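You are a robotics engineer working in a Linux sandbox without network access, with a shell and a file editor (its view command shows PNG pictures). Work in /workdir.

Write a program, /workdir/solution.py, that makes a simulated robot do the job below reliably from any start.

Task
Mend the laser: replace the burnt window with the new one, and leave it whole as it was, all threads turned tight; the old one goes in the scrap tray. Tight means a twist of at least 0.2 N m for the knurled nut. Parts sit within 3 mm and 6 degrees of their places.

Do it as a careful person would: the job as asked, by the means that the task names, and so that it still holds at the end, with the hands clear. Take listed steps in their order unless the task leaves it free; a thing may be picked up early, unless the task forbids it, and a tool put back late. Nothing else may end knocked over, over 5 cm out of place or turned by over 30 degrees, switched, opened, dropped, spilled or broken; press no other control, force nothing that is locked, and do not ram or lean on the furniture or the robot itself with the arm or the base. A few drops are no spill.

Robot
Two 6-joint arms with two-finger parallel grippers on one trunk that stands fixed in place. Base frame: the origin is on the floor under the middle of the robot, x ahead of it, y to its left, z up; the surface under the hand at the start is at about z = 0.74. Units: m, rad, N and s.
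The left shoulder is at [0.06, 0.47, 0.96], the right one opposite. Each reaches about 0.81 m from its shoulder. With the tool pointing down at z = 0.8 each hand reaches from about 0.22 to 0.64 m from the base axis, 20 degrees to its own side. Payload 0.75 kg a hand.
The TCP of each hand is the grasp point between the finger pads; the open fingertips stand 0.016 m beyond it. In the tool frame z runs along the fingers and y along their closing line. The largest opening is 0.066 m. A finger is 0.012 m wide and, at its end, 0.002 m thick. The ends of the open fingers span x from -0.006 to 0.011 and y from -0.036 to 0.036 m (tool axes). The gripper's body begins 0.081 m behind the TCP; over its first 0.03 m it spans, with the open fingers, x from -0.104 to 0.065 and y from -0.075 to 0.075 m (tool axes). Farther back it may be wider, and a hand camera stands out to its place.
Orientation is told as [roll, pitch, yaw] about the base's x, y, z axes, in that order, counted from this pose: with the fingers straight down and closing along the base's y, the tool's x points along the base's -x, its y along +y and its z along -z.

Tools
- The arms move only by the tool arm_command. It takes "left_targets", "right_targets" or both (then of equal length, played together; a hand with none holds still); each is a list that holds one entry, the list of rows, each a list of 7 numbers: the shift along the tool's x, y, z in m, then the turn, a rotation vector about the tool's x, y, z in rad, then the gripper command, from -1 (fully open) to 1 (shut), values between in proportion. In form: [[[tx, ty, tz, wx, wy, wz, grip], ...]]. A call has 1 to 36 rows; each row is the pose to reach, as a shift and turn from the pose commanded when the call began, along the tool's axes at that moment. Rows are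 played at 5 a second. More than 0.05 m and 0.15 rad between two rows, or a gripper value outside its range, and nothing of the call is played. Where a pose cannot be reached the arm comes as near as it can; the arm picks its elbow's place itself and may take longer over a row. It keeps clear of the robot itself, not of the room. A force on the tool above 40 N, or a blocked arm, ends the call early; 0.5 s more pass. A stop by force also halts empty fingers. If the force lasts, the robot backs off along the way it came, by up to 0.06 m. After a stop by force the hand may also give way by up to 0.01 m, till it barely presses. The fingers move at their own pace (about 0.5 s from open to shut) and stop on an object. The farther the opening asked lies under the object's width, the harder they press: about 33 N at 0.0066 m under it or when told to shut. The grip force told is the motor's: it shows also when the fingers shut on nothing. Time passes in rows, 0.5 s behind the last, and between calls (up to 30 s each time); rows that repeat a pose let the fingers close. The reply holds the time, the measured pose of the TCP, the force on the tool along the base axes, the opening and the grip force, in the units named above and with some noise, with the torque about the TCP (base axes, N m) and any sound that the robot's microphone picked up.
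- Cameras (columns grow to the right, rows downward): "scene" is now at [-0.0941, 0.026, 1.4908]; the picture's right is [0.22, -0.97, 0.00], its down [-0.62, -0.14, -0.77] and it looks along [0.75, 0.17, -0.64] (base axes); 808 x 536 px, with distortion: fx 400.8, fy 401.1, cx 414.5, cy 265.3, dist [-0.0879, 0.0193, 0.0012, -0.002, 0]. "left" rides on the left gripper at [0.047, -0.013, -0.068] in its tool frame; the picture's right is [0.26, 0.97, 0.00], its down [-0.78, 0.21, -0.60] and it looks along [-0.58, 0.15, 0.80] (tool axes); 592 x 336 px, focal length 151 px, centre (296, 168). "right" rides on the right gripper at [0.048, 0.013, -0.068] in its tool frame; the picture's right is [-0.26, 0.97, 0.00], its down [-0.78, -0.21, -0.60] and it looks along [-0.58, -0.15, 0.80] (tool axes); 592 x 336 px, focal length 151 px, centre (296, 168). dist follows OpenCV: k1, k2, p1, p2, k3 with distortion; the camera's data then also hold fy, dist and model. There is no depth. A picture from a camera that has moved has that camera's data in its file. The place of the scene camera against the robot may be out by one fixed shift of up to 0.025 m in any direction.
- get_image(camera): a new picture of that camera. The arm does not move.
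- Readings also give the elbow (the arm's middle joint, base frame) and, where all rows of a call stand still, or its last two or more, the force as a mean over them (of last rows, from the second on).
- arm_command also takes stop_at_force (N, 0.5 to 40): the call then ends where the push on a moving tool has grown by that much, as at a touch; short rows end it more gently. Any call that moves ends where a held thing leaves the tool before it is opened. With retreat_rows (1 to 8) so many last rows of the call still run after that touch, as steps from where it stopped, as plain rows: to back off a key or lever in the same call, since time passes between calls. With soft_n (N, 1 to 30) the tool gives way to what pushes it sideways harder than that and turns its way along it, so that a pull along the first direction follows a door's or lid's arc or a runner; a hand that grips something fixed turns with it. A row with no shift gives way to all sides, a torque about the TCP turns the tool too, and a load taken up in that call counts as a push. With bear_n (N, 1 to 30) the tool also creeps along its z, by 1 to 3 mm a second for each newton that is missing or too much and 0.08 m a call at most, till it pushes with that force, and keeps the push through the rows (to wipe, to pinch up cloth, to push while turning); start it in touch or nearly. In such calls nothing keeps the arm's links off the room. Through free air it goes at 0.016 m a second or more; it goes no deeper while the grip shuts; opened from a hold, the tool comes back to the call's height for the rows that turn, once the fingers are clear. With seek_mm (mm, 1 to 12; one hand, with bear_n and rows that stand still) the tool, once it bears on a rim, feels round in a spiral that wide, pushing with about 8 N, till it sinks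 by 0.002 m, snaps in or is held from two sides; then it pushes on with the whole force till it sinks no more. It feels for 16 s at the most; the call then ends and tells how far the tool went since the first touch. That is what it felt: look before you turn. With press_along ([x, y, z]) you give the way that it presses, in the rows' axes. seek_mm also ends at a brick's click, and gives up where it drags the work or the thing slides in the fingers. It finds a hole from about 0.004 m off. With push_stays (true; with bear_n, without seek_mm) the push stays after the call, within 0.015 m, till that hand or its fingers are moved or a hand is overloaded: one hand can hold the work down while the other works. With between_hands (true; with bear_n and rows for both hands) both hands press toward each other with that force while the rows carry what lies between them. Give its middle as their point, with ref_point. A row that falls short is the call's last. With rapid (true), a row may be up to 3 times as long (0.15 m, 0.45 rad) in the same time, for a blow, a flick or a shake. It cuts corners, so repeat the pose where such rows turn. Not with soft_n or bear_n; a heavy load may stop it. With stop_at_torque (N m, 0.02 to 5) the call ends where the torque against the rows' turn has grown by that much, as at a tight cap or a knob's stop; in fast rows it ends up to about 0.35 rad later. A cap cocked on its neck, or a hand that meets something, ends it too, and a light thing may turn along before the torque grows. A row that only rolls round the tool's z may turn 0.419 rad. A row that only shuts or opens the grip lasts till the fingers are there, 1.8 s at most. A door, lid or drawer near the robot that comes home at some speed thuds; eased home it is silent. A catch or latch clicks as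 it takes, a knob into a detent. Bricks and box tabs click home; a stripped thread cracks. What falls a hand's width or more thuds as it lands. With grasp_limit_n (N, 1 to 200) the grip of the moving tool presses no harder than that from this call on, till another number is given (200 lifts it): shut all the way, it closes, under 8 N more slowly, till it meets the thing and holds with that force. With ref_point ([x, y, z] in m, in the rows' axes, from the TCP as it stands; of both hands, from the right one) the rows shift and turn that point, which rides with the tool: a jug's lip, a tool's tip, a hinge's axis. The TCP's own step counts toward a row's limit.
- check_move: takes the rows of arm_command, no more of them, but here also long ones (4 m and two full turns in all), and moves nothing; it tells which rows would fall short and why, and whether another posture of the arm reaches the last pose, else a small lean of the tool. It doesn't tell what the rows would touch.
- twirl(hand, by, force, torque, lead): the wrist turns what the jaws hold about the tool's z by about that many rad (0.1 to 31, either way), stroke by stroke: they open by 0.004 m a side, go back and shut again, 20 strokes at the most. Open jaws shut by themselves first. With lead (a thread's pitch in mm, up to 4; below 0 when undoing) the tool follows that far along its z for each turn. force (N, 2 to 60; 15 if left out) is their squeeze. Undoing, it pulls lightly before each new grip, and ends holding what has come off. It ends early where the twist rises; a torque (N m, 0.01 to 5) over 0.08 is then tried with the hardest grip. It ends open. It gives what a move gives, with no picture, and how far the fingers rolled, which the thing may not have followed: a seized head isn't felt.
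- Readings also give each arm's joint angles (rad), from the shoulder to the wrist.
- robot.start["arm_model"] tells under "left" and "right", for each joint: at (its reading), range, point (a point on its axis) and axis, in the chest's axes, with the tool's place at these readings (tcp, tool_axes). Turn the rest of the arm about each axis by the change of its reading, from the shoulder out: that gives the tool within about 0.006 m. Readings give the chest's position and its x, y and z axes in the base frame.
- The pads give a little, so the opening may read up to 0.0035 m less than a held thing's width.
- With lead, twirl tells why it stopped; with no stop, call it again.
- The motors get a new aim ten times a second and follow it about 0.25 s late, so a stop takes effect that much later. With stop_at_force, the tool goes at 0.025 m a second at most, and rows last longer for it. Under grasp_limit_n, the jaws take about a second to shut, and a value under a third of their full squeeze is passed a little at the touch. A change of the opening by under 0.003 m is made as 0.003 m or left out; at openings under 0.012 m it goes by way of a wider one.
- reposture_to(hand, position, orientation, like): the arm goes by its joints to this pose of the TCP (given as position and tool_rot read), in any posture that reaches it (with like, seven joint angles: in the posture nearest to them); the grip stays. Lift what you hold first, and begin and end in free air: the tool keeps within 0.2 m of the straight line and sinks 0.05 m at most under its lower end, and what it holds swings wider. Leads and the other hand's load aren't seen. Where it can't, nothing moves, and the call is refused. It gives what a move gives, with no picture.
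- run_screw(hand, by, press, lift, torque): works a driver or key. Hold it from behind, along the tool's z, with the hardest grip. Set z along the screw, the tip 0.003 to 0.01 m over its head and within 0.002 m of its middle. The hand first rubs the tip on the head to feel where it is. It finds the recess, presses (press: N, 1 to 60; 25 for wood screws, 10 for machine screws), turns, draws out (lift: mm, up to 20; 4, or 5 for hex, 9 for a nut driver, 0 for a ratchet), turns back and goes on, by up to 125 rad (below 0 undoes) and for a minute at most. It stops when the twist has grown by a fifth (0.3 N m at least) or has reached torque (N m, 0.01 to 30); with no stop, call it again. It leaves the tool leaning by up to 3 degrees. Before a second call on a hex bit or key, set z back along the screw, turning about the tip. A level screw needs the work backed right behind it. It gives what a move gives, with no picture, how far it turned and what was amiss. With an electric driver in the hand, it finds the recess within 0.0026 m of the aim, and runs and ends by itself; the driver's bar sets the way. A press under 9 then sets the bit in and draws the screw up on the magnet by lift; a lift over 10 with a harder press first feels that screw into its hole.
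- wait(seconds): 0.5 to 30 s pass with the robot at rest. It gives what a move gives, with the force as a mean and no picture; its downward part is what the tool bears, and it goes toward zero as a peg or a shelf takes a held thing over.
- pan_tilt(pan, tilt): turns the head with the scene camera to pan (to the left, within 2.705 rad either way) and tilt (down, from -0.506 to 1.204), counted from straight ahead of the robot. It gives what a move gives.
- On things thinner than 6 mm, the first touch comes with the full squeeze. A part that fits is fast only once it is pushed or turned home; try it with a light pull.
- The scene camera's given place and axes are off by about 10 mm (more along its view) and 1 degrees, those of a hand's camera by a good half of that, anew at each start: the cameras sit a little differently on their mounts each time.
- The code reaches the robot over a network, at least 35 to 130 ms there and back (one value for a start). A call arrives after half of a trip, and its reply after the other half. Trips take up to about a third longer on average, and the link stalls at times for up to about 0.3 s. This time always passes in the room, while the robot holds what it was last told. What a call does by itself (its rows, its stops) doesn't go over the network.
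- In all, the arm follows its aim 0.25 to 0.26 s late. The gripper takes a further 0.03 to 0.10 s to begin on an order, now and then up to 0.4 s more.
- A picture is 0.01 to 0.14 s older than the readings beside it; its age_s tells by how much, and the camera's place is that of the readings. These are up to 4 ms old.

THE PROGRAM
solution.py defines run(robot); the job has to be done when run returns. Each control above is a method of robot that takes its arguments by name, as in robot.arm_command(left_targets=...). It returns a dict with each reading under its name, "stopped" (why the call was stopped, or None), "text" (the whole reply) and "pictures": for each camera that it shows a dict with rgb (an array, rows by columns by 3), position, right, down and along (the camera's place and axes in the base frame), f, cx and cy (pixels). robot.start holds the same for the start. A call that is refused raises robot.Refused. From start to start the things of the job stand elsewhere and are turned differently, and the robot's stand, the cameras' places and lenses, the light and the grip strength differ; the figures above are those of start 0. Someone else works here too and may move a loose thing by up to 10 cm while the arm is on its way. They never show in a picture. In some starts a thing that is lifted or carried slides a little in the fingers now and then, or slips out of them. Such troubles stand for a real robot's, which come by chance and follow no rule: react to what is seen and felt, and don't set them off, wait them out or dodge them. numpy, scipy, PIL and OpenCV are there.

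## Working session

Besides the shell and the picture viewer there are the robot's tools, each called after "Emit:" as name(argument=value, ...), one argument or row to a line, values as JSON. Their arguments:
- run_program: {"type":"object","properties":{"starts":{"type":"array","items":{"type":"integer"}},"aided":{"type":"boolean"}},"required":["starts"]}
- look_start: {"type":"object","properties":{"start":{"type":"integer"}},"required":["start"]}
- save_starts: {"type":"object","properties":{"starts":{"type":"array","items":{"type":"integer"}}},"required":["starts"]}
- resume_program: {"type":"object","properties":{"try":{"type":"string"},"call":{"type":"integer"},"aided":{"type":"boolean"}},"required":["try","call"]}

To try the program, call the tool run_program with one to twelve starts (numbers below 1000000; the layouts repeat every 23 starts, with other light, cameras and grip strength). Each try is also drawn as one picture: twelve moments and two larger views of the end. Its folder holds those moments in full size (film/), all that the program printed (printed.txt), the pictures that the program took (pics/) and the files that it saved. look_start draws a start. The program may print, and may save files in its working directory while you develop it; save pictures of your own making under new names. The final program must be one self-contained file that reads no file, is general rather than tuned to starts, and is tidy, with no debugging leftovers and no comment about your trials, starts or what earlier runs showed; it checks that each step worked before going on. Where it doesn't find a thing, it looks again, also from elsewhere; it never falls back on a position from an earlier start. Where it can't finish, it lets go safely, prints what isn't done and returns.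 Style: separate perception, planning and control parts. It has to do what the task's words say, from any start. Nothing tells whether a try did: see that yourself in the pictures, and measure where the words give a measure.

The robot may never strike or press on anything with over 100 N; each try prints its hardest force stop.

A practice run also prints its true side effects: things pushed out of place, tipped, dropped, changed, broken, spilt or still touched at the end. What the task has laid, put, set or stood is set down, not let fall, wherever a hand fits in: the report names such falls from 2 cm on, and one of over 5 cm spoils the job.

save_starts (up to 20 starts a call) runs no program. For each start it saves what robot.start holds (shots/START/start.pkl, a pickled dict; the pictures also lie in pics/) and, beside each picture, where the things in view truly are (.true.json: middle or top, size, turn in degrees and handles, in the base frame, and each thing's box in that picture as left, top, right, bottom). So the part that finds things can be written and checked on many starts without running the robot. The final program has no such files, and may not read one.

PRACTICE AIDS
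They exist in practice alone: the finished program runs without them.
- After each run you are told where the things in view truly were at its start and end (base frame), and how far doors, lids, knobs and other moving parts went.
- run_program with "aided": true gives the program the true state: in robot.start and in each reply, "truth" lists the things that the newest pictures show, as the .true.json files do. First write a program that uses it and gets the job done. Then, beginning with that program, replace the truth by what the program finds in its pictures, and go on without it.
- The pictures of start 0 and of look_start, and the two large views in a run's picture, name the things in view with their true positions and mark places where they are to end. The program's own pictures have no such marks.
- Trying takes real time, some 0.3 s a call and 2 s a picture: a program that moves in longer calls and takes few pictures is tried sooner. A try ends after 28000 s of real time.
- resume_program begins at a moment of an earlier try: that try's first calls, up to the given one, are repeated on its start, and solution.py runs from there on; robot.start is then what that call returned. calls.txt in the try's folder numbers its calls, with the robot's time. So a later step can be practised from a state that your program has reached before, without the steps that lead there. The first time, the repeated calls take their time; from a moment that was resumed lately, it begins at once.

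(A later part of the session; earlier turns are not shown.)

```bash
cd /workdir; cat dev/src/h_job.py dev/src/f_arm.py
```

```text
# ======================================================================
# The job
# ======================================================================

class Job:
    """Takes the steps in their order, and takes one again when it has not worked out."""

    TRIES = 8

    def __init__(self, robot):
        self.robot, self.bench, self.scout = robot, Bench(), Scout(robot)
        self.hands = [Hand(robot, side, self.bench) for side in ("left", "right")]
        bench = self.bench
        self.steps = [("lay the new window ready", self.lay_ready, bench.new)]
        self.steps += [(f"take off the {part.name}", self.take_off, part) for part in (*bench.nuts, bench.nozzle, bench.block)]
        self.steps += [("put the burnt window into the scrap tray", self.scrap, bench.burnt)]
        self.steps += [(f"put on the {part.name}", self.put_on, part) for part in (bench.new, bench.block, bench.nozzle)]
        self.steps += [(f"screw the {nut.name} tight", self.screw_on, nut) for nut in bench.nuts]
        self.steps += [("leave the burnt window in the scrap tray", self.check_scrap, bench.burnt)]

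    def run(self):
        try:
            self.prepare()
            while self.steps:
                self.persist(*self.steps[0])
                self.steps.pop(0)
            print("The laser is mended, and the burnt window lies in the scrap tray.")
        except (Trouble, self.robot.Refused) as trouble:
            print(f"Stopped: {trouble}. Not done: " + "; ".join(step[0] for step in self.steps) + ".")
        for hand in self.hands:
            self.clear_away(hand)

    # ---- knowing where things are

    def prepare(self):
        bench = self.bench
        for hand in self.hands:
            hand.arm.anchor()
            hand.rest()
        bench.place_laser(self.scout.find_laser(bench.laser_things(), bench.nozzle.seat))
        first = self.fitter(bench.nozzle)
        for hand in sorted(self.hands, key=lambda hand: hand is first):
            hand.calibrate()
            self.alone(hand).get_bearings()
        shift = pose((*-first.arm.offset[:2], 0))
        bench.place_laser(shift @ bench.laser)
        self.scout.error = shift @ self.scout.error
        for hand in self.hands:
            hand.arm.believe(shift @ hand.arm.tool)
        for part in (bench.tray, bench.new):
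            self.search(part)

    def survey(self):
        for hand in self.hands:
            hand.rest()
        view = self.scout.view()
        self.bench.bare = Overview(view).bare_table()
        return view

    def hand_views(self, part, P, heights):
        """Views of a place from the empty hands, the nearer one first."""
        for hand in self.nearest_first(P):
            for T in () if hand.load else self.bench.hovers(hand.arm, part, P, heights):
                yield self.alone(hand).look_from(T)

    def views(self, part, last):
        """The hands' views of the last known place of a part, and of those hidden from the scene camera."""
        x, y = self.bench.laser[:2, 3]
        places = [last[:2, 3], (0.26, 0.15), (0.26, -0.15), (x + 0.07, y - 0.12), (x + 0.07, y + 0.13), (0.4, 0.42), (0.4, -0.42)]
        for P in sorted((pose((*place, TABLE_Z)) for place in places), key=lambda P: apart(P, last)):
            yield from itertools.islice(self.hand_views(part, P, (0.2, 0.26)), 1)

    def inspect(self, part, guess):
        """How surely a part lies near a guess, in whatever way, and its pose. A nut has to show in two views."""
        bench, views, fits, best = self.bench, [], [], (0.0, None)
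        for view in itertools.islice(self.hand_views(part, guess, (0.1, 0.15, 0.22)), 3):
            view.screens += bench.things(part)
            views.append(view)
            fits += [(score, bench.supported(T)) for score, T in fit_fallen(view, part, guess, bench.laser, bench.flats(part))
                     if not bench.is_taken(part, T)]
            best = max(((agreement(views, T) if part.kind is NUT else score, T) for score, T in fits),
                       key=lambda fit: fit[0], default=best)
            if best[0] > 0.74 and len(views) > (part.kind is NUT):
                break
        return best

    def search(self, part, last=None):
        """Finds out where a part lies; one that was lost over the laser may lie on top of that."""
        bench, inspected = self.bench, []
        heights = (0, bench.stack, STUD_TOP) if last is not None and apart(last, bench.laser) < 0.12 else (0,)
        last, scene, best = bench.laser if last is None else last, self.survey(), (0.5, None)
        for view in itertools.chain([scene], self.views(part, last)):
            earlier = part.without if view is scene else None
            for guess, trust in suspects(view, earlier, part, bench.things(part, bench.tray), heights, last):
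                in_the_air = guess[2, 3] > TABLE_Z and apart(guess, bench.laser) > 0.075
                known = trust < 1 and any(np.linalg.norm(gap(guess, other)[0]) < 0.02 for other in inspected)
                if in_the_air or known or unchanged(scene, part.without, part, guess, 0.1 if view is scene else 0.7):
                    continue
                score, seen = self.inspect(part, guess) if trust < 1 else (0.0, guess)
                failures = sum(apart(guess, tool) < 0.04 for tool in part.tried)
                best = max(best, (score + trust - 0.03 * failures, seen), key=lambda fit: fit[0])
                inspected.append(guess)
                if best[0] > 0.72:
                    break
            if best[0] > 0.6:
                break
        if best[1] is None:
            raise Trouble(f"the {part.name} is nowhere to be seen")
        part.pose = best[1]

    # ---- who does what

    def nearest_first(self, P):
        return sorted(self.hands, key=lambda hand: hand.arm.chain.radius(P) - 0.02 * hand.sign)

    def fitter(self, part):
        """The hand that is nearest to a part's seat."""
        return self.nearest_first(self.bench.seat(part))[0]

    def alone(self, hand):
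        for other in self.hands:
            if other is not hand:
                other.rest()
        return hand

    def holder(self, part):
        return next((hand for hand in self.hands if hand.load is part), None)

    def laser_grip(self, part, P):
        """A grip on a part at P with which its fitter can also put it on the studs."""
        return next(self.bench.grips(self.fitter(part).arm, part, P, self.bench.suits_laser), None)

    def any_grip(self, part, P, suits=lambda part, grip: True):
        """A hand that can get at a part at P, and its grip: the nearer hand, unless the other can turn a nut farther."""
        choices = [(hand, grip) for hand in self.nearest_first(P)
                   for grip in itertools.islice(self.bench.grips(hand.arm, part, P, suits), 1)]
        return min(choices, key=lambda choice: round(least_tilt(part.kind, choice[1])), default=None)

    def draw_out(self, part):
        """Moves a nut, pushes a plate over or draws it aside, so that a hand can get at it."""
        bench = self.bench
        for hand in self.nearest_first(part.pose):
            if part.kind is NUT:
                attitude = resting(NUT, turn_of(part.pose[:3, :3]))
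                for grip in itertools.islice(bench.pinches(hand.arm, part), 1):
                    for spot in self.parking(hand, part, grip, attitude):
                        return self.alone(hand).shunt(part, grip, spot)
            elif on_edge(part.pose):
                for behind, shift in bench.topples(hand.arm, part):
                    return self.alone(hand).topple(part, behind, shift)
            else:
                for press, shift in bench.drags(hand.arm, part):
                    if self.any_grip(part, shifted(part.pose, 0.7 * shift)):
                        return self.alone(hand).drag(part, press, shift)
        raise Trouble(f"no hand can get at the {part.name}")

    def get_hold(self, part):
        """The hand that holds a part, after picking it up if need be."""
        for _ in range(5):
            if self.holder(part):
                return self.holder(part)
            choice = self.any_grip(part, part.pose)
            if choice:
                self.alone(choice[0]).pick(part, choice[1])
            else:
                self.draw_out(part)
                self.search(part, part.pose)
        raise Trouble(f"no hand gets a hold of the {part.name}")

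    def reserved(self):
        """The spots that the heavy plates will need when they come off."""
        bench, taken = self.bench, []
        for plate in (plate for plate in (bench.nozzle, bench.block) if plate.seated):
            fitter = self.fitter(plate)
            spots = bench.spots(fitter.arm, plate, plate_grip(plate.kind, fitter.sign), taken)
            taken = taken + [(plate.half, spot) for spot in itertools.islice(spots, 1)]
        return taken

    def leads_on(self, part, P):
        """Whether its fitter can take a part from P, or the next grip there turns a fallen nut a stage farther."""
        def turns(_, grip):
            return least_tilt(NUT, grip) < tilt_of(P) - 0.9
        if upright(P):
            return self.laser_grip(part, P) is not None
        return self.any_grip(part, P, turns) is not None and turns(part, self.any_grip(part, P)[1])

    def parking(self, hand, part, grip, attitude):
        """Spots where a hand can put a part down in an attitude, and from which the job can go on."""
        for reserved in (self.reserved(), []):
            for spot in self.bench.spots(hand.arm, part, grip, reserved, self.fitter(part) is not hand, attitude):
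                if self.leads_on(part, settled(spot)):
                    yield spot

    def park(self, hand):
        """Sets a hand's load down on the table, as upright as it can."""
        part, grip = hand.load, hand.laying_grip
        for attitude in ways_down(part.kind, grip):
            for spot in self.parking(hand, part, grip, attitude):
                return hand.lay(spot)
        raise Trouble(f"there is no room for the {part.name}")

    def is_ready(self, part):
        return self.bench.on_table(part) and self.laser_grip(part, part.pose) is not None

    def make_ready(self, part):
        """Moves a loose part by way of the table until its fitter can take it."""
        for _ in range(5):
            if not self.holder(part) and self.is_ready(part):
                return
            self.park(self.get_hold(part))
            if not upright(part.pose):
                self.search(part, part.pose)
        raise Trouble(f"the {part.name} lies awkwardly")

    def fetch(self, part):
        """Gets a loose part into the hand that fits it."""
        fitter = self.fitter(part)
        for _ in range(4):
            if fitter.load is not part or not self.bench.suits_laser(part, inverse(fitter.hold)):
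                self.make_ready(part)
                self.alone(fitter).pick(part, self.laser_grip(part, part.pose))
            if fitter.load is part:
                part.without = self.scout.view()
                return fitter
        raise Trouble(f"the fingers have no room at the {part.name}")

    # ---- the steps

    def lay_ready(self, part):
        """Moves a part within reach of its fitter, unless the whole laser is still in the way."""
        if self.holder(part) or self.any_grip(part, part.pose):
            self.make_ready(part)
        self.survey()

    def take_off(self, part):
        if part.seated:
            part.without, hand = self.scout.view(), self.alone(self.fitter(part))
            hand.unscrew(part) if part.kind is NUT else hand.lift_off(part)
        self.make_ready(part)

    def scrap(self, part):
        """Lays a part in the tray. One that has fallen into it is laid down anew, if the fingers fit in."""
        if part.seated:
            part.fell = False
            self.alone(self.fitter(part)).lift_off(part)
        if self.holder(part) or not self.bench.in_tray(part) or part.fell and len(part.tried) < 3 and self.any_grip(part, part.pose):
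            self.get_hold(part).lay_in_tray()

    def put_on(self, part):
        if not part.seated:
            self.fetch(part).put_on()

    def screw_on(self, nut):
        if not nut.seated:
            self.fetch(nut).start_nut()
        self.alone(self.fitter(nut)).tighten(nut)

    def check_scrap(self, part):
        if not self.holder(part):
            self.search(self.bench.tray)
            self.search(part, part.pose)
        self.scrap(part)

    # ---- when a step has not worked out

    def persist(self, name, step, part):
        for attempt in range(self.TRIES):
            try:
                if attempt:
                    self.recover(part)
                return step(part)
            except (Trouble, self.robot.Refused) as trouble:
                if attempt == self.TRIES - 1:
                    raise
                print(f"Could not yet {name}: {trouble}.")

    def recover(self, part):
        """Gets the hands into free air and finds out where the part is now."""
        bench, hand = self.bench, self.holder(part)
        if hand and hand.holds():
            if apart(hand.arm.tool @ hand.hold, bench.seat(part)) < 0.01 and part.kind is not NUT:
                hand.slide_off()
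            part.seated, part.pose = False, None
            if apart(hand.arm.tool, bench.laser) > 0.1:
                self.search(bench.tray)
            return
        last, part.fell = (hand.arm.tool, True) if hand else (part.pose, part.fell)
        for hand in self.hands:
            hand.let_go()
            hand.rise()
        if last is None or apart(last, bench.laser) < 0.1:
            part.seated = self.alone(self.fitter(part)).sees_seated(part)
        if part.seated:
            part.pose = bench.seat(part)
        else:
            part.pose = last
            self.search(bench.tray)
            self.search(part, last)
            scene = self.survey()
            for other in bench.loose(part, bench.tray):
                if apart(other.pose, part.pose) < 0.2 and not unchanged(scene, part.without, other, other.pose):
                    with suppress(Trouble):
                        self.search(other, other.pose)

    def clear_away(self, hand):
        """Sets down whatever is still held, and takes the hand away."""
        for move in (lambda: hand.holds() and self.park(hand), hand.let_go, hand.rest):
            try:
                move()
            except (Trouble, self.robot.Refused) as trouble:
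                print(f"While clearing away: {trouble}.")


def run(robot):
    Job(robot).run()
# ======================================================================
# Control: one arm
# ======================================================================

# How fast each joint's lead is learnt: in free air, on the studs, against a stop.
FREE = np.array([0.5, 0.7, 0.35, 0.4, 0.35, 0.4])
GUIDED = np.array([0.0, 0.7, 0.3, 0.0, 0.0, 0.0])
BLOCKED = np.zeros(6)


def grip_for(opening):
    return float(np.clip(1 - 2 * opening / FULL_OPENING, -1, 1))


class Arm:
    """Moves a hand to true poses in spite of soft, sticking joints.

    The motors' readings differ from the truth by twist and offset, which
    sightings keep up to date. A joint is ordered past its aim by the sag it has
    shown and, when it has to move, by its play as well. The shoulder can only
    move in jumps, so it stays put while the other joints do the fine work.
    """

    STAY, EASY_ELBOW = 0.011, 1.15
    SAG_PER_KG = np.array([0, -0.03, -0.015, 0, 0, 0])
    PLAY = np.array([0.0015, 0.022, 0.003, 0.003, 0.003, 0.006])
    SMALLEST = np.array([0.0006, 0.003, 0.002, 0.002, 0.002, 0.003])

    def __init__(self, robot, side):
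        self.robot, self.side, self.chain = robot, side, Chain(robot.start, side)
        self.twist, self.offset = np.eye(3), np.zeros(3)
        self.grip, self.mass = -1.0, 0.0
        self.sag, self.play = np.array([0, -0.022, 0, 0, 0, 0]), self.PLAY.copy()
        self._note(robot.start)
        self.order, self.aim = self.angles, self.angles

    def _note(self, reply):
        def value(name):
            return np.array(reply[f"{self.side}_{name}"], float)
        self.reading = pose(value("position"), Rotation.from_euler("xyz", value("tool_rot")).as_matrix() @ TOOL_DOWN)
        self.angles = self.chain.solve(self.reading, value("joint angles")[Chain.JOINTS])
        self.opening, self.force = float(value("width")), value("wrist_force")
        self.torque = value("wrist_torque")

    def anchor(self):
        """Makes the commanded pose a known one."""
        self._note(self.robot.reposture_to(
            hand=self.side, position=self.reading[:3, 3].tolist(),
            orientation=Rotation.from_matrix(self.reading[:3, :3] @ TOOL_DOWN).as_euler("xyz").tolist(),
            like=np.insert(self.order, 2, 0.0).tolist()))

    # ---- readings and truth

    @property
    def tool(self):
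        return self.as_true(self.reading)

    @property
    def aimed(self):
        return self.as_true(self.chain.tool(self.aim)[0])

    @property
    def twisting(self):
        """The clockwise torque that the hand puts on what it holds."""
        return -float(self.torque @ self.reading[:3, 2])

    def as_true(self, T):
        return pose(T[:3, 3] + self.offset, self.twist @ T[:3, :3])

    def as_read(self, T):
        return pose(T[:3, 3] - self.offset, self.twist.T @ T[:3, :3])

    def believe(self, tool):
        """Takes tool as the true pose at the present readings."""
        self.twist = tool[:3, :3] @ self.reading[:3, :3].T
        self.offset = tool[:3, 3] - self.reading[:3, 3]

    def reaches(self, T, **limits):
        return self.chain.reaches(self.as_read(T), **limits)

    # ---- joint orders

    def _play(self, orders, grips, **options):
        """Sends joint orders as rows of allowed length; tells whether all were played."""
        rows, last = [], self.order
        for order, grip in zip(orders, grips):
            order = np.clip(order, self.chain.range[:, 0] + 0.005, self.chain.range[:, 1] - 0.005)
            shift, spin = gap(self.chain.tool(last)[0], self.chain.tool(order)[0])
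            only_roll = not (order - last)[:ROLL].any()
            count = 1 + int(max(np.linalg.norm(shift) / 0.045, np.linalg.norm(spin) / (0.41 if only_roll else 0.145),
                                abs(order - last)[SHOULDER] / 0.07, abs(order - last)[ELBOW] / 0.1))
            rows += [(last + (order - last) * (i + 1) / count, grip) for i in range(count)]
            last = order
        while rows:
            count = next((i for i, row in enumerate(rows[:36]) if i and abs(row[0] - self.order).sum() > 4.5), 36)
            batch, rows = rows[:count], rows[count:]
            back = inverse(self.chain.tool(self.order)[0])
            steps = [(back @ self.chain.tool(order)[0], grip) for order, grip in batch]
            targets = [[float(v) for v in (*T[:3, 3], *turn_of(T[:3, :3]), grip)] for T, grip in steps]
            reply = self.robot.arm_command(**{f"{self.side}_targets": [targets]}, **options)
            self._note(reply)
            self.order, self.grip = batch[-1]
            if reply["stopped"] or "out of reach" in reply["text"]:
                self.order = self.aim = self.angles
                if "left the tool" in (reply["stopped"] or ""):
                    raise Slipped("it slipped out of the fingers")
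                if "stop_at_torque" not in options or "torque" not in (reply["stopped"] or ""):
                    raise Blocked(f"the {self.side} arm did not get through")
                return False
        return True

    def _follow(self, poses, learn, stay):
        aims = [self.aim]
        for T in poses:
            aims.append(self.chain.solve(self.chain.within_reach(T), aims[-1]))
        aims, before = np.array(aims[1:]), self.angles
        sinking = aims[:, SHOULDER] - before[SHOULDER]
        if sinking.max() < stay and -sinking.min() < (0.06 if self._strained() else stay):
            aims = np.array([self.chain.with_shoulder(aim, before[SHOULDER]) for aim in aims])
        orders, reached, ways = [], before, np.zeros(6)
        for aim in aims:
            moves = abs(aim - reached) > self.SMALLEST
            ways, reached = np.where(moves, np.sign(aim - reached), ways), np.where(moves, aim, reached)
            orders.append(aim + self.sag + ways * self.play)
        slack = (orders[0] - aims[0] + before - self.order)[SHOULDER]
        if abs(slack) > 0.015:
            orders.insert(0, self.order + slack * np.eye(6)[SHOULDER])
        if ways[SHOULDER]:
            orders += [orders[-1], orders[-1], orders[-1] - ways * self.play * np.eye(6)[SHOULDER]]
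        self._play(orders, [self.grip] * len(orders))
        self.aim = aims[-1]
        trail = learn * np.clip(self.aim - self.angles, -0.02, 0.02)
        trail[SHOULDER] *= abs(ways[SHOULDER])
        self.sag = np.clip(self.sag + trail * (1 - 0.25 * abs(ways)), -0.08, 0.05)
        self.play = np.clip(self.play + 0.25 * trail * ways, 0.7 * self.PLAY, 1.4 * self.PLAY)

    def _strained(self):
        """Whether the load is too far out for the shoulder to raise it."""
        return self.mass > 0.35 and self.chain.radius(self.reading) > 0.57

    def _draw_in(self, goal):
        """Shortens a long reach by one joint at a time.

        If the shoulder rises while the nearly straight elbow bends, their
        friction reads as a force that stops the arm. A heavy load is first swung
        inward by the wrist, unless it is only to go a short way.
        """
        aim = self.chain.solve(self.chain.within_reach(goal), self.aim)
        bend = min(aim[ELBOW], self.EASY_ELBOW) - self.aim[ELBOW]
        rise = self.angles[SHOULDER] - aim[SHOULDER]
        if self._strained():
            if rise < 0.06 or apart(self.reading, goal) < 0.025:
                return
            self._follow(self.chain.tuck(self.chain.tool(self.aim)[0], 0.5), BLOCKED, 0.06)
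        count = 1 + int(bend / 0.2)
        for part in [bend / count] * count if bend > 0.05 and rise > 2 * self.STAY else ():
            spare = min(0.15 * part, max(self.aim[ELBOW] - 0.45, 0))
            self._follow(self.chain.arc(self.aim, -0.52 * part, -spare), FREE, 0)
            self._follow(self.chain.arc(self.aim, 0, part + spare), BLOCKED, 3 * self.STAY)

    # ---- moves

    def glide(self, goal, pace=0.03, learn=FREE, stay=STAY):
        """Goes straight to a true pose; the shoulder stays if it would turn by less than stay."""
        if learn is FREE:
            self._draw_in(self.as_read(goal))
        start = self.chain.tool(self.aim)[0]
        self._follow(self.chain.path(start, self.as_read(goal), pace), learn, stay)

    def settle(self, goal, near=1.0 * MM, height=1.5 * MM, level=1.4 * DEG, rounds=8):
        """Repeats the aim until the readings show the hand there."""
        goal = self.as_true(self.chain.within_reach(self.as_read(goal)))
        for left in range(rounds, -1, -1):
            shift, spin = gap(self.tool, goal)
            if np.linalg.norm(shift[:2]) < near and abs(shift[2]) < height and np.linalg.norm(spin) < level:
                return True
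            if left:
                self.glide(goal, pace=0.01)
        return False

    def bear(self, mass):
        """Allows for a load of that mass from now on."""
        self.sag = self.sag + (mass - self.mass) * self.SAG_PER_KG
        self.mass = mass

    def open_to(self, opening):
        """Moves the fingers. A stop by force halts them and eases the arm, so they get a second order."""
        try:
            self._play([self.order] * 2, [grip_for(opening)] * 2)
        except Blocked:
            self._play([self.order] * 2, [grip_for(opening)] * 2)

    def spin(self, by, step=0.4, **options):
        """Rolls the hand about its own axis, clockwise as seen from behind."""
        count = int(abs(by) / step) + 1
        change = -self.chain.sign * by * np.eye(6)[ROLL]
        self.aim = self.aim + change
        orders = [self.order + change * (i + 1) / count for i in range(count)]
        return self._play(orders, [self.grip] * len(orders), **options)
```

```bash
cd /workdir; sed -n 1,290p dev/src/g_hand.py
```

```text
# ======================================================================
# Control: what a hand does with the parts
# ======================================================================

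class Hand:
    """An arm with its camera.

    load is the part in its fingers and hold that part's pose in the tool frame.
    error_at_studs is how the readings were off when the empty hand last came down on a plate of the laser.
    """

    HEADROOM = 28 * MM
    STROKE = 3.1
    STROKE_OPENING = 38 * MM
    TIGHT, TIGHT_ENOUGH = 0.43, 0.3

    def __init__(self, robot, side, bench):
        self.arm, self.bench = Arm(robot, side), bench
        self.eye, self.sign = Eye(robot, self.arm), self.arm.chain.sign
        self.load, self.hold = None, np.eye(4)
        self.error_at_studs = self.arm.twist, self.arm.offset

    # ---- getting about

    def _go(self, goal, pace=0.01, **limits):
        self.arm.glide(goal, pace)
        return self.arm.settle(goal, **limits)

    def _aloft(self, T):
        """The pose, raised so that the hand and its load clear everything on the table."""
        low = lowest(self.load.kind, T @ self.hold) if self.load else T[2, 3] - FINGERTIP[2] - 8 * MM
        return shifted(T, UP * max(self.bench.top + self.HEADROOM - low, 0))

    def rise(self):
        start = shifted(self.arm.aimed, UP * (self.arm.tool[2, 3] - self.arm.aimed[2, 3]))
        way = self._aloft(start)[2, 3] - start[2, 3]
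        if way > 0.045:
            self.arm.glide(shifted(start, UP * 0.025), 0.008)
        if way > 0.008:
            self.arm.glide(shifted(start, UP * way), 0.02)

    def travel(self, goal):
        """Goes up, over and down to a pose."""
        if apart(self.arm.tool, goal) > 0.02 or np.linalg.norm(gap(self.arm.tool, goal)[1]) > 0.3:
            self.rise()
            self.arm.glide(self._aloft(goal))
        if abs(self.arm.aimed[2, 3] - goal[2, 3]) > MM or apart(self.arm.aimed, goal) > MM:
            self.arm.glide(goal, 0.02)

    def rest(self):
        """Goes aside, out of the other arm's way and of the scene camera's sight."""
        place = (0.29, self.sign * 0.42, 1.05)
        goal = pose(place, self.arm.aimed[:3, :3]) if self.load else hand_pose(place, 0)
        if apart(self.arm.tool, goal) > 0.03:
            self.travel(goal)

    # ---- looking

    def calibrate(self):
        self.arm.open_to(FULL_OPENING)
        for x, y, yaw in ((0.32, 0.25, 0), (0.33, 0.38, 0), (0.3, 0.2, 0.8), (0.3, 0.3, -0.8)):
            self.travel(hand_pose((x, self.sign * y, TABLE_Z + 0.12), self.sign * yaw, (0, 0.25, 0)))
            if self.eye.calibrate():
                return
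        raise Trouble("a hand's camera does not show its fingers")

    def lookout(self, T, swing=0.0):
        """A pose from which the camera has a free sight of the place of T."""
        away = (T[:3, 3] - self.arm.chain.shoulder)[:2]
        place = self.arm.chain.shoulder[:2] + unit(away) * np.clip(np.linalg.norm(away), 0.3, 0.59)
        return hand_pose((*place, TABLE_Z + 0.215), np.arctan2(away[1], away[0]) + self.sign * np.pi / 2 + swing)

    def get_bearings(self):
        """Learns how the readings differ from the truth, from two sightings of the laser that agree."""
        arm, nozzle, beliefs = self.arm, self.bench.nozzle, []
        for swing in (0, 0.6, -0.6, 1.1, -1.1, 0.3):
            self.travel(self.lookout(self.bench.laser, self.sign * swing))
            view = self.eye.view()
            for seen in Overview(view).search(NOZZLE, nozzle.seat[2, 3], 1):
                if apart(seen, nozzle.pose) < 0.07:
                    shift = pose(nozzle.pose[:3, 3] - seen[:3, 3])
                    arm.believe(shift @ arm.tool)
                    view.correct(shift)
            if self.eye.sight(view, self.bench.laser_things(), 0.05, 0.009, tries=10):
                belief = pose(arm.offset, arm.twist)
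                misses = (gap(belief, other) for other in beliefs)
                if any(np.linalg.norm(shift) < 6 * MM and np.linalg.norm(spin) < 2 * DEG for shift, spin in misses):
                    return
                beliefs.append(belief)
        raise Trouble("a hand's camera does not find the laser")

    def look_from(self, T):
        """The view from a pose, set right by the laser where that is near."""
        self.arm.open_to(FULL_OPENING)
        self.travel(T)
        return self._sight(0.01, 6 * MM, needed=False) if apart(T, self.bench.laser) < 0.2 else self.eye.view()

    def _check_hold(self):
        """Measures how the load sits in the fingers; returns the view that shows it."""
        kind, tool, view = self.load.kind, self.arm.tool, self.eye.view()
        if abs(self.arm.opening - kind.width) > 4 * MM:
            raise Slipped("it is not in the fingers")
        doubt = np.array([0.012, 0.002, 0.001, 0.5 * MM, 2 * MM, 3 * MM] if kind is NUT else
                         [0.06, 0.015, 0.015, MM, 3 * MM, 3 * MM])
        for widening, least in ((1, 0.55), (3, 0.55), (1, 0.42)):
            seen = fit_thing(view, kind.shape, tool @ self.hold, doubt * widening, 4 * widening, least)
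            if seen is not None:
                self.hold = inverse(tool) @ seen
                view.screens += swollen([(kind.shape, seen)], 1.5 * MM)
                return view
        raise Trouble("it does not show between the fingers")

    def _view(self):
        return self._check_hold() if self.load else self.eye.view()

    def _sight(self, angle=0.012, distance=2.5 * MM, without=None, needed=True):
        """Corrects the hand's pose by the laser, and measures the hold on its load."""
        # Seen from above, the seams between the plates crowd together and would mislead the fit.
        view, buried = self._view(), self.bench.buried()
        view.screens += [(plate.kind.shape, plate.pose) for plate in buried]
        things = self.bench.laser_things(self.load, without, *buried)
        # What a held plate leaves in sight tells little about the height.
        height = 0.5 * MM if self.load and self.load.kind is not NUT else None
        if not self.eye.sight(view, things, angle, distance, 3, height) and needed:
            if not self.eye.sight(view, things, 2 * angle, 2 * distance, 6, height):
                raise Trouble("the laser does not show under the hand")
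        return view

    def _find(self, part, distance, angle):
        """Measures the pose of a part near where it was last seen."""
        view = self._view()
        view.screens += self.bench.laser_things(part)
        if not follow(view, part, distance, angle):
            raise Trouble(f"the {part.name} is not where it was")
        part.pose = self.bench.supported(part.pose)
        return view

    def sees_seated(self, part):
        """Whether a part sits in its place on the laser, or a nut at least on its stud."""
        seat = self.bench.seat(part)
        raised, doubt, leeway = np.array((3, 4, 7) if part.kind is NUT else (0, 1.5, 3.5)) * MM
        guess = shifted(seat, UP * raised)
        self.travel(self._aloft(self._over(part)))
        view = self.eye.view()
        view.screens += [(part.kind.shape, guess)]
        self.eye.sight(view, self.bench.laser_things(part), 0.012, 3 * MM)
        view.screens.pop()
        seen = fit_thing(view, part.kind.shape, guess, [0.02, 0.02, 0.005, MM, MM, doubt])
        return (seen is not None and Overview(view).shows(part.kind, seen) and apart(seen, seat) < 4 * MM
                and abs(seen[2, 3] - guess[2, 3]) < leeway and tilt_of(seen) < 5 * DEG)

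    def _over(self, part):
        """The tool's pose on a part in its seat."""
        if part.kind is NUT:
            return stroke_pose(self.arm, self.bench.seat(part)[:3, 3], -1)
        return self.bench.seat(part) @ plate_grip(part.kind, self.sign)

    # ---- gripping and letting go

    def _grip(self, part, goal, opening):
        """Shuts the fingers on a part, at the right height and on nothing else."""
        arm = self.arm
        for highest in np.array([2.3, 3 if part.seated else 4, 3 if part.seated else 5]) * MM:
            self._go(goal, 0.005, height=MM)
            if -2 * MM < arm.tool[2, 3] - goal[2, 3] < highest and apart(arm.tool, goal) < 4 * MM:
                arm.open_to(0)
                if abs(arm.opening - part.kind.width) < 2.5 * MM and -2.3 * MM < arm.tool[2, 3] - goal[2, 3] < highest:
                    self.load, self.hold = part, squared(inverse(arm.tool) @ part.pose)
                    arm.bear(part.kind.mass)
                    return
                width = arm.opening
                arm.open_to(opening)
                if width < part.kind.width / 3 and not part.seated:
                    break
                goal = shifted(goal, UP * 1.5 * MM * (width > part.kind.width + 2.5 * MM))
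            arm.glide(backed(goal, 0.012), 0.005)
        raise Trouble(f"the fingers do not get a hold of the {part.name}")

    def let_go(self, opening=FULL_OPENING):
        self.load = None
        self.arm.open_to(opening)
        self.arm.bear(0)

    def holds(self):
        return self.load is not None and abs(self.arm.opening - self.load.kind.width) < 4 * MM

    @property
    def laying_grip(self):
        return eased(self.load.kind, inverse(self.hold))

    def _touch_down(self, goal):
        """Sinks past a pose until the load is stopped; tells how far over it that is."""
        arm, hanging = self.arm, self.arm.force[2]
        with suppress(Blocked):
            for depth in np.arange(3, 16, 3) * MM:
                arm.glide(shifted(goal, -UP * depth), 0.003, BLOCKED)
                short = arm.tool[2, 3] - goal[2, 3] + depth
                if short > (3.5 if depth > 4 * MM else 7) * MM or short > 2.5 * MM and arm.force[2] > hanging + 17:
                    break
        return arm.tool[2, 3] - goal[2, 3]

    # ---- on the table

    def _close_in(self, part, grip, opening):
        """Brings the hand to just short of its pose on a loose part; tells whether it has room to go on.

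        On the way it measures that part and whatever lies close to the fingers.
        """
        arm, bench, expected = self.arm, self.bench, part.pose
        arm.open_to(opening)
        self.travel(backed(part.pose @ grip, 0.08))
        if clearance([(BODY_BULK, bench.laser)], approach(part.pose @ grip, opening)) < bench.CLOSE:
            self._sight(0.004, 6 * MM, needed=False)
        view = self._find(part, 10 * MM, 0.08)
        view.screens += [(part.kind.shape, part.pose)]
        for other in bench.neighbours(part, approach(part.pose @ grip, opening)):
            follow(view, other, 8 * MM, 0.04)
        T, moved = part.pose @ grip, apart(part.pose, expected) > 0.015
        if clearance(bench.solids(part), approach(T, opening)) < 0 or moved and not bench.hand_fits(arm, part, T, opening, 0):
            return False
        self._go(backed(T, 0.03), near=3 * MM, height=4 * MM)
        self._find(part, 3 * MM, 0.02)
        return True

    def pick(self, part, grip):
        """Picks up a loose part, unless a close look shows that the grip will not do."""
        opening = self.bench.opening(self.arm, part, part.pose, grip)
        part.tried.append(part.pose @ grip)
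        if not self._close_in(part, grip, opening):
            return
        self._grip(part, part.pose @ grip, opening)
        if part.kind is not NUT and apart(part.pose, self.bench.laser) < 0.01:
            return self.slide_off()
        self.arm.glide(shifted(self.arm.tool, UP * 0.02), 0.005)
        self._check_hold()
        # The robot's platform overhangs the table.
        under = PLATFORM_X + 0.012 - carry(self.arm.tool @ self.hold, part.underside)[:, 0].min()
        if under > 0:
            self.arm.glide(shifted(self.arm.aimed, (under, 0, 0)), 0.005)
        part.pose, part.tried, part.fell = None, [], False

    def topple(self, part, behind, shift):
        """Pushes over a plate that stands on its edge."""
        arm, grip = self.arm, inverse(part.pose) @ behind
        if self._close_in(part, grip, Bench.PRESS_OPENING):
            behind = part.pose @ grip
            self._go(behind, 0.006, near=3 * MM, height=2.5 * MM)
            part.pose = level_pose((*(part.pose[:3, 3] + shift / 2)[:2], TABLE_Z), yaw_of(part.pose))
            arm.glide(shifted(behind, shift), 0.005, BLOCKED)
            arm.glide(backed(shifted(behind, shift), 0.04), 0.008)

    def drag(self, part, press, shift):
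        """Draws a plate along the table with the fingertips on its top."""
        arm, grip = self.arm, inverse(part.pose) @ press
        if not self._close_in(part, grip, Bench.PRESS_OPENING):
            return
        self._go(shifted(part.pose @ grip, UP * 5 * MM), 0.005, near=2 * MM, height=2.5 * MM)
        self._touch_down(part.pose @ grip)
        pressing = shifted(part.pose @ grip, UP * (arm.tool[2, 3] - (part.pose @ grip)[2, 3] - 8 * MM))
        part.pose = shifted(part.pose, shift)
        arm.glide(shifted(pressing, shift), 0.005, BLOCKED)
        arm.glide(backed(part.pose @ grip, 0.03), 0.008)

    def shunt(self, nut, grip, spot):
        """Pinches a nut as it lies, and moves it to a spot where there is more room."""
        arm, goal = self.arm, spot @ grip
        if not self._close_in(nut, grip, Bench.PINCH_OPENING):
            return
        self._go(nut.pose @ grip, 0.005, height=2 * MM)
        arm.open_to(0)
        if arm.opening < NUT.width / 3:
            raise Trouble(f"the fingers miss the {nut.name}")
        self.travel(shifted(goal, UP * 0.02))
        self._go(shifted(goal, UP * 2 * MM), 0.005, near=4 * MM, height=2 * MM)
        nut.pose = spot
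        arm.open_to(Bench.PINCH_OPENING)
        arm.glide(backed(goal, 0.04), 0.008)

    def lay(self, spot):
        """Sets the load down at a pose and lets go; sees that it stays there if it stands upright."""
        part, arm = self.load, self.arm
        goal = spot @ self.laying_grip
        self.travel(shifted(goal, UP * (0.03 + lowest(part.kind, spot) - lowest(part.kind, goal @ self.hold))))
        self._check_hold()
        self.hold, goal = inverse(self.laying_grip), spot @ self.laying_grip
        self._go(shifted(goal, UP * 0.01), near=3 * MM, height=4 * MM)
        if self._touch_down(goal) > 8 * MM:
            raise Trouble(f"something lies under the {part.name}")
        part.pose = settled(pose((*(arm.tool @ self.hold)[:2, 3], spot[2, 3]), spot[:3, :3]))
        self.let_go(part.kind.width + Bench.ROOMY[0])
```

```bash
cd /workdir; sed -n 291,560p dev/src/g_hand.py
```

```text
        arm.glide(backed(goal, 0.045), 0.008)
        if upright(part.pose):
            self._find(part, 7 * MM, 0.04)

    def lay_in_tray(self):
        tray, grip = self.bench.tray, self.laying_grip

        def spot():
            middle = level_pose((*tray.pose[:2, 3], TABLE_Z + TRAY_FLOOR), yaw_of(tray.pose))
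            for P in sorted((middle, middle @ HALF_TURN), key=lambda P: self.arm.chain.stretch(P @ grip)):
                if self.arm.reaches(P @ grip, stretch=0.6):
                    return P
            raise Trouble("the scrap tray is out of reach")
        for aside in (0.005, 0.025, -0.03):
            self.travel(shifted(spot() @ grip, (aside, 0, 0.055)))
            if follow(self._view(), tray, 8 * MM, 0.05):
                return self.lay(spot())
        raise Trouble("the scrap tray is not where it was")

    # ---- plates on the studs

    def _plate_at(self, height):
        """The tool's pose that holds a plate over the studs, with its underside at a height."""
        seat = self.bench.seat_for(self.load, inverse(self.hold), self.arm)
        return shifted(seat, UP * (height - self.load.seat[2, 3])) @ inverse(self.hold)

    def _load_height(self):
        return (self.arm.tool @ self.hold)[2, 3] - TABLE_Z

    def _draw_up(self, height):
        """Draws the held plate straight up the studs to at least a height; returns the view that shows it there."""
        aim = self._load_height()
        for _ in range(12):
            aim = min(aim + 0.01, self._load_height() + 0.016)
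            self.arm.glide(self._plate_at(aim), 0.003, GUIDED)
            if self._load_height() >= height:
                view = self._check_hold()
                if self._load_height() >= height:
                    return view
        raise Trouble(f"the {self.load.name} sticks on the studs")

    def _let_down(self):
        """Lowers the held plate along the studs into its seat, and lets go."""
        part, arm = self.load, self.arm
        for height in np.arange(self._load_height() - 8 * MM, part.seat[2, 3] + 2 * MM, -8 * MM):
            arm.glide(self._plate_at(height), 0.003, GUIDED)
            if arm.tool[2, 3] > self._plate_at(height)[2, 3] + 9 * MM:
                raise Trouble(f"the {part.name} sticks on the studs")
        self._check_hold()
        goal = self._plate_at(part.seat[2, 3])
        if self._touch_down(goal) > 4 * MM:
            raise Trouble(f"the {part.name} does not go down to its seat")
        part.seated, part.pose = True, goal @ self.hold
        self.let_go()
        arm.glide(shifted(goal, UP * 0.025), 0.008)

    def _catches_block(self):
        """Whether the fingertips reach under the thin nozzle, or the block is seen to rise with it."""
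        view = self._draw_up(self.load.seat[2, 3] + 8 * MM)
        view.screens.pop()
        too_deep = carry(inverse(self.hold), FINGER[:2])[:, 2].min() < 0.4 * MM
        return too_deep or Overview(view).shows_fitting(self.arm.tool @ self.hold)

    def lift_off(self, part):
        """Takes a plate off the studs, gripping it higher after each time that the grip was too deep."""
        arm, goal = self.arm, shifted(self._over(part), UP * MM * len(part.tried))
        arm.open_to(FULL_OPENING)
        self.travel(self._aloft(goal))
        self._sight(0.025, 5 * MM)
        self._go(shifted(goal, UP * 0.022), near=2 * MM, height=3 * MM)
        if not Overview(self._sight()).shows(part.kind, part.pose):
            part.without = None
            raise Trouble(f"the {part.name} is not on the laser")
        self.error_at_studs = arm.twist, arm.offset
        self._grip(part, goal, FULL_OPENING)
        self._check_hold()
        if part.kind is NOZZLE and self._catches_block():
            part.tried.append(goal)
            self._let_down()
            raise Trouble("the fingers catch the air jet block as well")
        self.slide_off()

    def slide_off(self):
        """Draws the held plate clear of the studs."""
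        part, clear = self.load, STUD_TOP + 8 * MM
        if self._load_height() < clear:
            self._draw_up(clear)
        part.seated, part.pose, part.tried = False, None, []

    def _line_up_plate(self):
        """Brings a plate over the studs. The laser is sighted from beside it, where the plate does not hide it."""
        goal_at, aside = self._plate_at, np.array([-0.035, 0, 0])
        self.arm.twist, self.arm.offset = self.error_at_studs
        self.travel(self._aloft(shifted(goal_at(STUD_TOP + 0.03), aside)))
        self._check_hold()
        if not 0 < lean_of(inverse(self.hold)) < 0.6:
            raise Trouble("it has swung round between the fingers")
        self._go(shifted(goal_at(STUD_TOP + 0.02), aside), near=3 * MM, height=4 * MM)
        self._sight(0.012, 2.5 * MM)
        self._go(shifted(goal_at(STUD_TOP + 0.012), aside / 2), 0.005, near=2 * MM, height=3 * MM)
        self._sight(0.008, 1.5 * MM, needed=False)
        self._go(goal_at(STUD_TOP + 0.008), 0.005, near=1.2 * MM, height=2.5 * MM)
        self._sight(0.003, MM, needed=False)

    def _landings(self, goal_at):
        """Yields the aims for setting the load on the studs' tips: their middle, then round that.

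        Before each one the load hangs just over the tips. Where it has come
        down beside its aim, the next aim allows for that.
        """
        arm, name = self.arm, self.load.name
        around, drift = ring_marks((0, 0, 0), 1.3 * MM, 6)[0], np.zeros(3)
        for aside in (*np.zeros((3, 3)), *around[::2], *around[1::2]):
            def aim_at(height, by=aside - drift):
                return shifted(goal_at(height), by)
            self._go(aim_at(STUD_TOP + 3.5 * MM), 0.003, near=0.7 * MM, height=2 * MM)
            yield aim_at
            drift = drift + 0.5 * (gap(goal_at(STUD_TOP) @ self.hold, arm.tool @ self.hold)[0] - aside) * (1, 1, 0)
            arm.glide(aim_at(STUD_TOP + 5 * MM), 0.004, BLOCKED)
        raise Trouble(f"the {name} does not go onto the studs")

    def put_on(self):
        """Threads the held plate onto the studs and lowers it into its seat."""
        part, arm = self.load, self.arm
        self._line_up_plate()
        for aim_at in self._landings(self._plate_at):
            arm.glide(aim_at(STUD_TOP - 4 * MM), 0.002, GUIDED)
            if arm.tool[2, 3] > aim_at(STUD_TOP - 4.5 * MM)[2, 3]:
                arm.glide(aim_at(STUD_TOP - 9 * MM), 0.003, BLOCKED)
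            self._check_hold()
            holes = carry(arm.tool @ self.hold, [(0, -STUD_Y, 0), (0, STUD_Y, 0)])
            if holes[:, 2].max() < TABLE_Z + STUD_TOP - 3 * MM:
                break
            if np.ptp(holes[:, 2]) > 5 * MM:
                raise Trouble("only one of its holes takes a stud")
        self._let_down()
        if not self.sees_seated(part):
            raise Trouble(f"the {part.name} does not sit right")

    # ---- nuts on the studs

    def _on_nut(self, nut, way):
        """The tool's pose for a stroke on a nut, which rises half a millimetre with each half turn."""
        return stroke_pose(self.arm, self.bench.seat(nut)[:3, 3] + UP * min(nut.half_turns, 10) * 0.5 * MM, way)

    def _come_over(self, nut, way):
        self.arm.open_to(50 * MM)
        self.travel(self._aloft(self._on_nut(nut, way)))
        self._sight(0.02, 4 * MM)
        self._go(shifted(self._on_nut(nut, way), UP * 0.025), near=2 * MM, height=3 * MM)
        self._sight()
        self._go(self._on_nut(nut, way), 0.006)

    def _bite(self, nut, way):
        """Shuts the fingers on a nut for the next stroke."""
        self.arm.settle(self._on_nut(nut, way), 1.5 * MM, 2.2 * MM, rounds=5)
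        self.arm.open_to(0)
        if abs(self.arm.opening - NUT.width) > 3 * MM:
            raise Trouble(f"the fingers miss the {nut.name}")

    def _comes_free(self, height, pull):
        """Whether the gripped nut rises from a height by more than its thread allows, if need be under a light pull."""
        arm, free = self.arm, height + 2.2 * MM
        start = shifted(arm.aimed, UP * (arm.tool[2, 3] - arm.aimed[2, 3]))
        if arm.tool[2, 3] > free or not pull:
            return arm.tool[2, 3] > free
        with suppress(Blocked):
            arm.glide(shifted(start, UP * 7 * MM), 0.004, BLOCKED, 0)
        if arm.tool[2, 3] > free:
            return True
        with suppress(Blocked):
            arm.glide(start, 0.005, BLOCKED, 0)
        return False

    def unscrew(self, nut):
        arm = self.arm
        self._come_over(nut, -1)
        for _ in range(24):
            self._bite(nut, -1)
            height = arm.tool[2, 3]
            arm.spin(-self.STROKE)
            nut.half_turns += 1
            if nut.half_turns > 8 and self._comes_free(height, nut.half_turns > 10):
                pads = (arm.tool @ inverse(FROM_PADS))[:3, 3]
                self.load, self.hold = nut, squared(inverse(arm.tool) @ pose(pads - UP * NUT_PADS))
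                arm.glide(shifted(arm.aimed, UP * 0.03), 0.004, GUIDED)
                self._check_hold()
                nut.seated, nut.pose = False, None
                return
            arm.open_to(self.STROKE_OPENING)
            arm.spin(self.STROKE)
        raise Trouble(f"the {nut.name} does not come off")

    def _sight_stud(self, view, nut):
        """Sets the aim right by the stud itself, for the plates lie on the studs with some play."""
        seat, plates = self.bench.seat(nut), self.bench.plates
        view.screens += [(plate.kind.shape, plate.pose) for plate in plates]
        seen = fit_thing(view, STUD_END, seat, [1e-4] * 3 + [1.2 * MM, 1.2 * MM, 0.1 * MM])
        if seen is not None:
            shift = pose(seat[:3, 3] - seen[:3, 3])
            self.arm.believe(shift @ self.arm.tool)
            for plate in plates:
                plate.pose = shift @ plate.pose

    def _line_up_nut(self, goal_at):
        """Brings a nut over its stud; goal_at gives the tool's pose for a height of its underside."""
        self.travel(self._aloft(goal_at(STUD_TOP + 0.03)))
        self._go(goal_at(STUD_TOP + 0.03), near=4 * MM, height=5 * MM)
        self._sight_stud(self._sight(0.02, 4 * MM), self.load)
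        self._go(goal_at(STUD_TOP + 0.012), 0.005, near=2 * MM, height=3 * MM)
        self._sight(0.015, 3 * MM)
        self._go(goal_at(STUD_TOP + 0.006), 0.005, near=1.2 * MM, height=2.5 * MM)
        self._sight(0.008, 1.2 * MM)

    def start_nut(self):
        """Sets the held nut on its stud and gives it the first half turn."""
        nut, arm = self.load, self.arm
        stud = self.bench.seat(nut)[:3, 3] - UP * nut.seat[2, 3]

        def goal_at(height):
            T = stroke_pose(arm, stud + UP * height, 1)
            return shifted(T, stud + UP * height - (T @ self.hold)[:3, 3])
        self._line_up_nut(goal_at)
        for aim_at in self._landings(goal_at):
            arm.glide(aim_at(STUD_TOP - 3 * MM), 0.0015, BLOCKED, 0.04)
            self._touch_down(aim_at(THREAD_START))
            self._sight(0.008, 1.5 * MM)
            P = arm.tool @ self.hold
            if P[2, 3] < TABLE_Z + THREAD_START + 2.5 * MM and apart(P, self.bench.seat(nut)) < 3.5 * MM:
                break
        arm.spin(self.STROKE, 0.2)
        nut.seated, nut.pose, nut.half_turns = True, self.bench.seat(nut), 12
        self.let_go(self.STROKE_OPENING)
        arm.spin(-self.STROKE)

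    def _twist_home(self):
        """Turns a nut that has met resistance on in small steps; tells whether it got tight."""
        twists = [0.0]
        while len(twists) < 20 and twists[-1] < self.TIGHT:
            self.arm.spin(0.05)
            twists.append(self.arm.twisting)
            if len(twists) > 6 and twists[-1] < twists[-6] + 0.04:
                break
        return twists[-1] > self.TIGHT_ENOUGH

    def tighten(self, nut):
        arm = self.arm
        if apart(arm.tool, nut.pose) > 8 * MM or arm.tool[2, 3] > self._on_nut(nut, 1)[2, 3] + 0.01:
            self._come_over(nut, 1)
        for _ in range(24):
            self._bite(nut, 1)
            start = arm.aim[ROLL]
            tight = not arm.spin(self.STROKE, 0.2, stop_at_torque=0.15) and self._twist_home()
            nut.half_turns = 0 if tight else max(nut.half_turns - 1, 0)
            arm.open_to(50 * MM if tight else self.STROKE_OPENING)
            if tight:
                return self._check_nut(nut)
            arm.spin(-abs(arm.aim[ROLL] - start))
        raise Trouble(f"the {nut.name} does not get tight")

    def _check_nut(self, nut):
        """Sees that a tight nut is right down on the nozzle."""
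        self.arm.glide(shifted(self.arm.aimed, UP * 0.025), 0.008)
        view = self._sight(without=nut)
        seen = fit_thing(view, NUT.shape, nut.pose, [0.01, 0.01, 0.001, 0.7 * MM, 0.7 * MM, 3 * MM])
        if seen is None or seen[2, 3] > nut.pose[2, 3] + 3.5 * MM:
            raise Trouble(f"the {nut.name} is not down on the nozzle")
```

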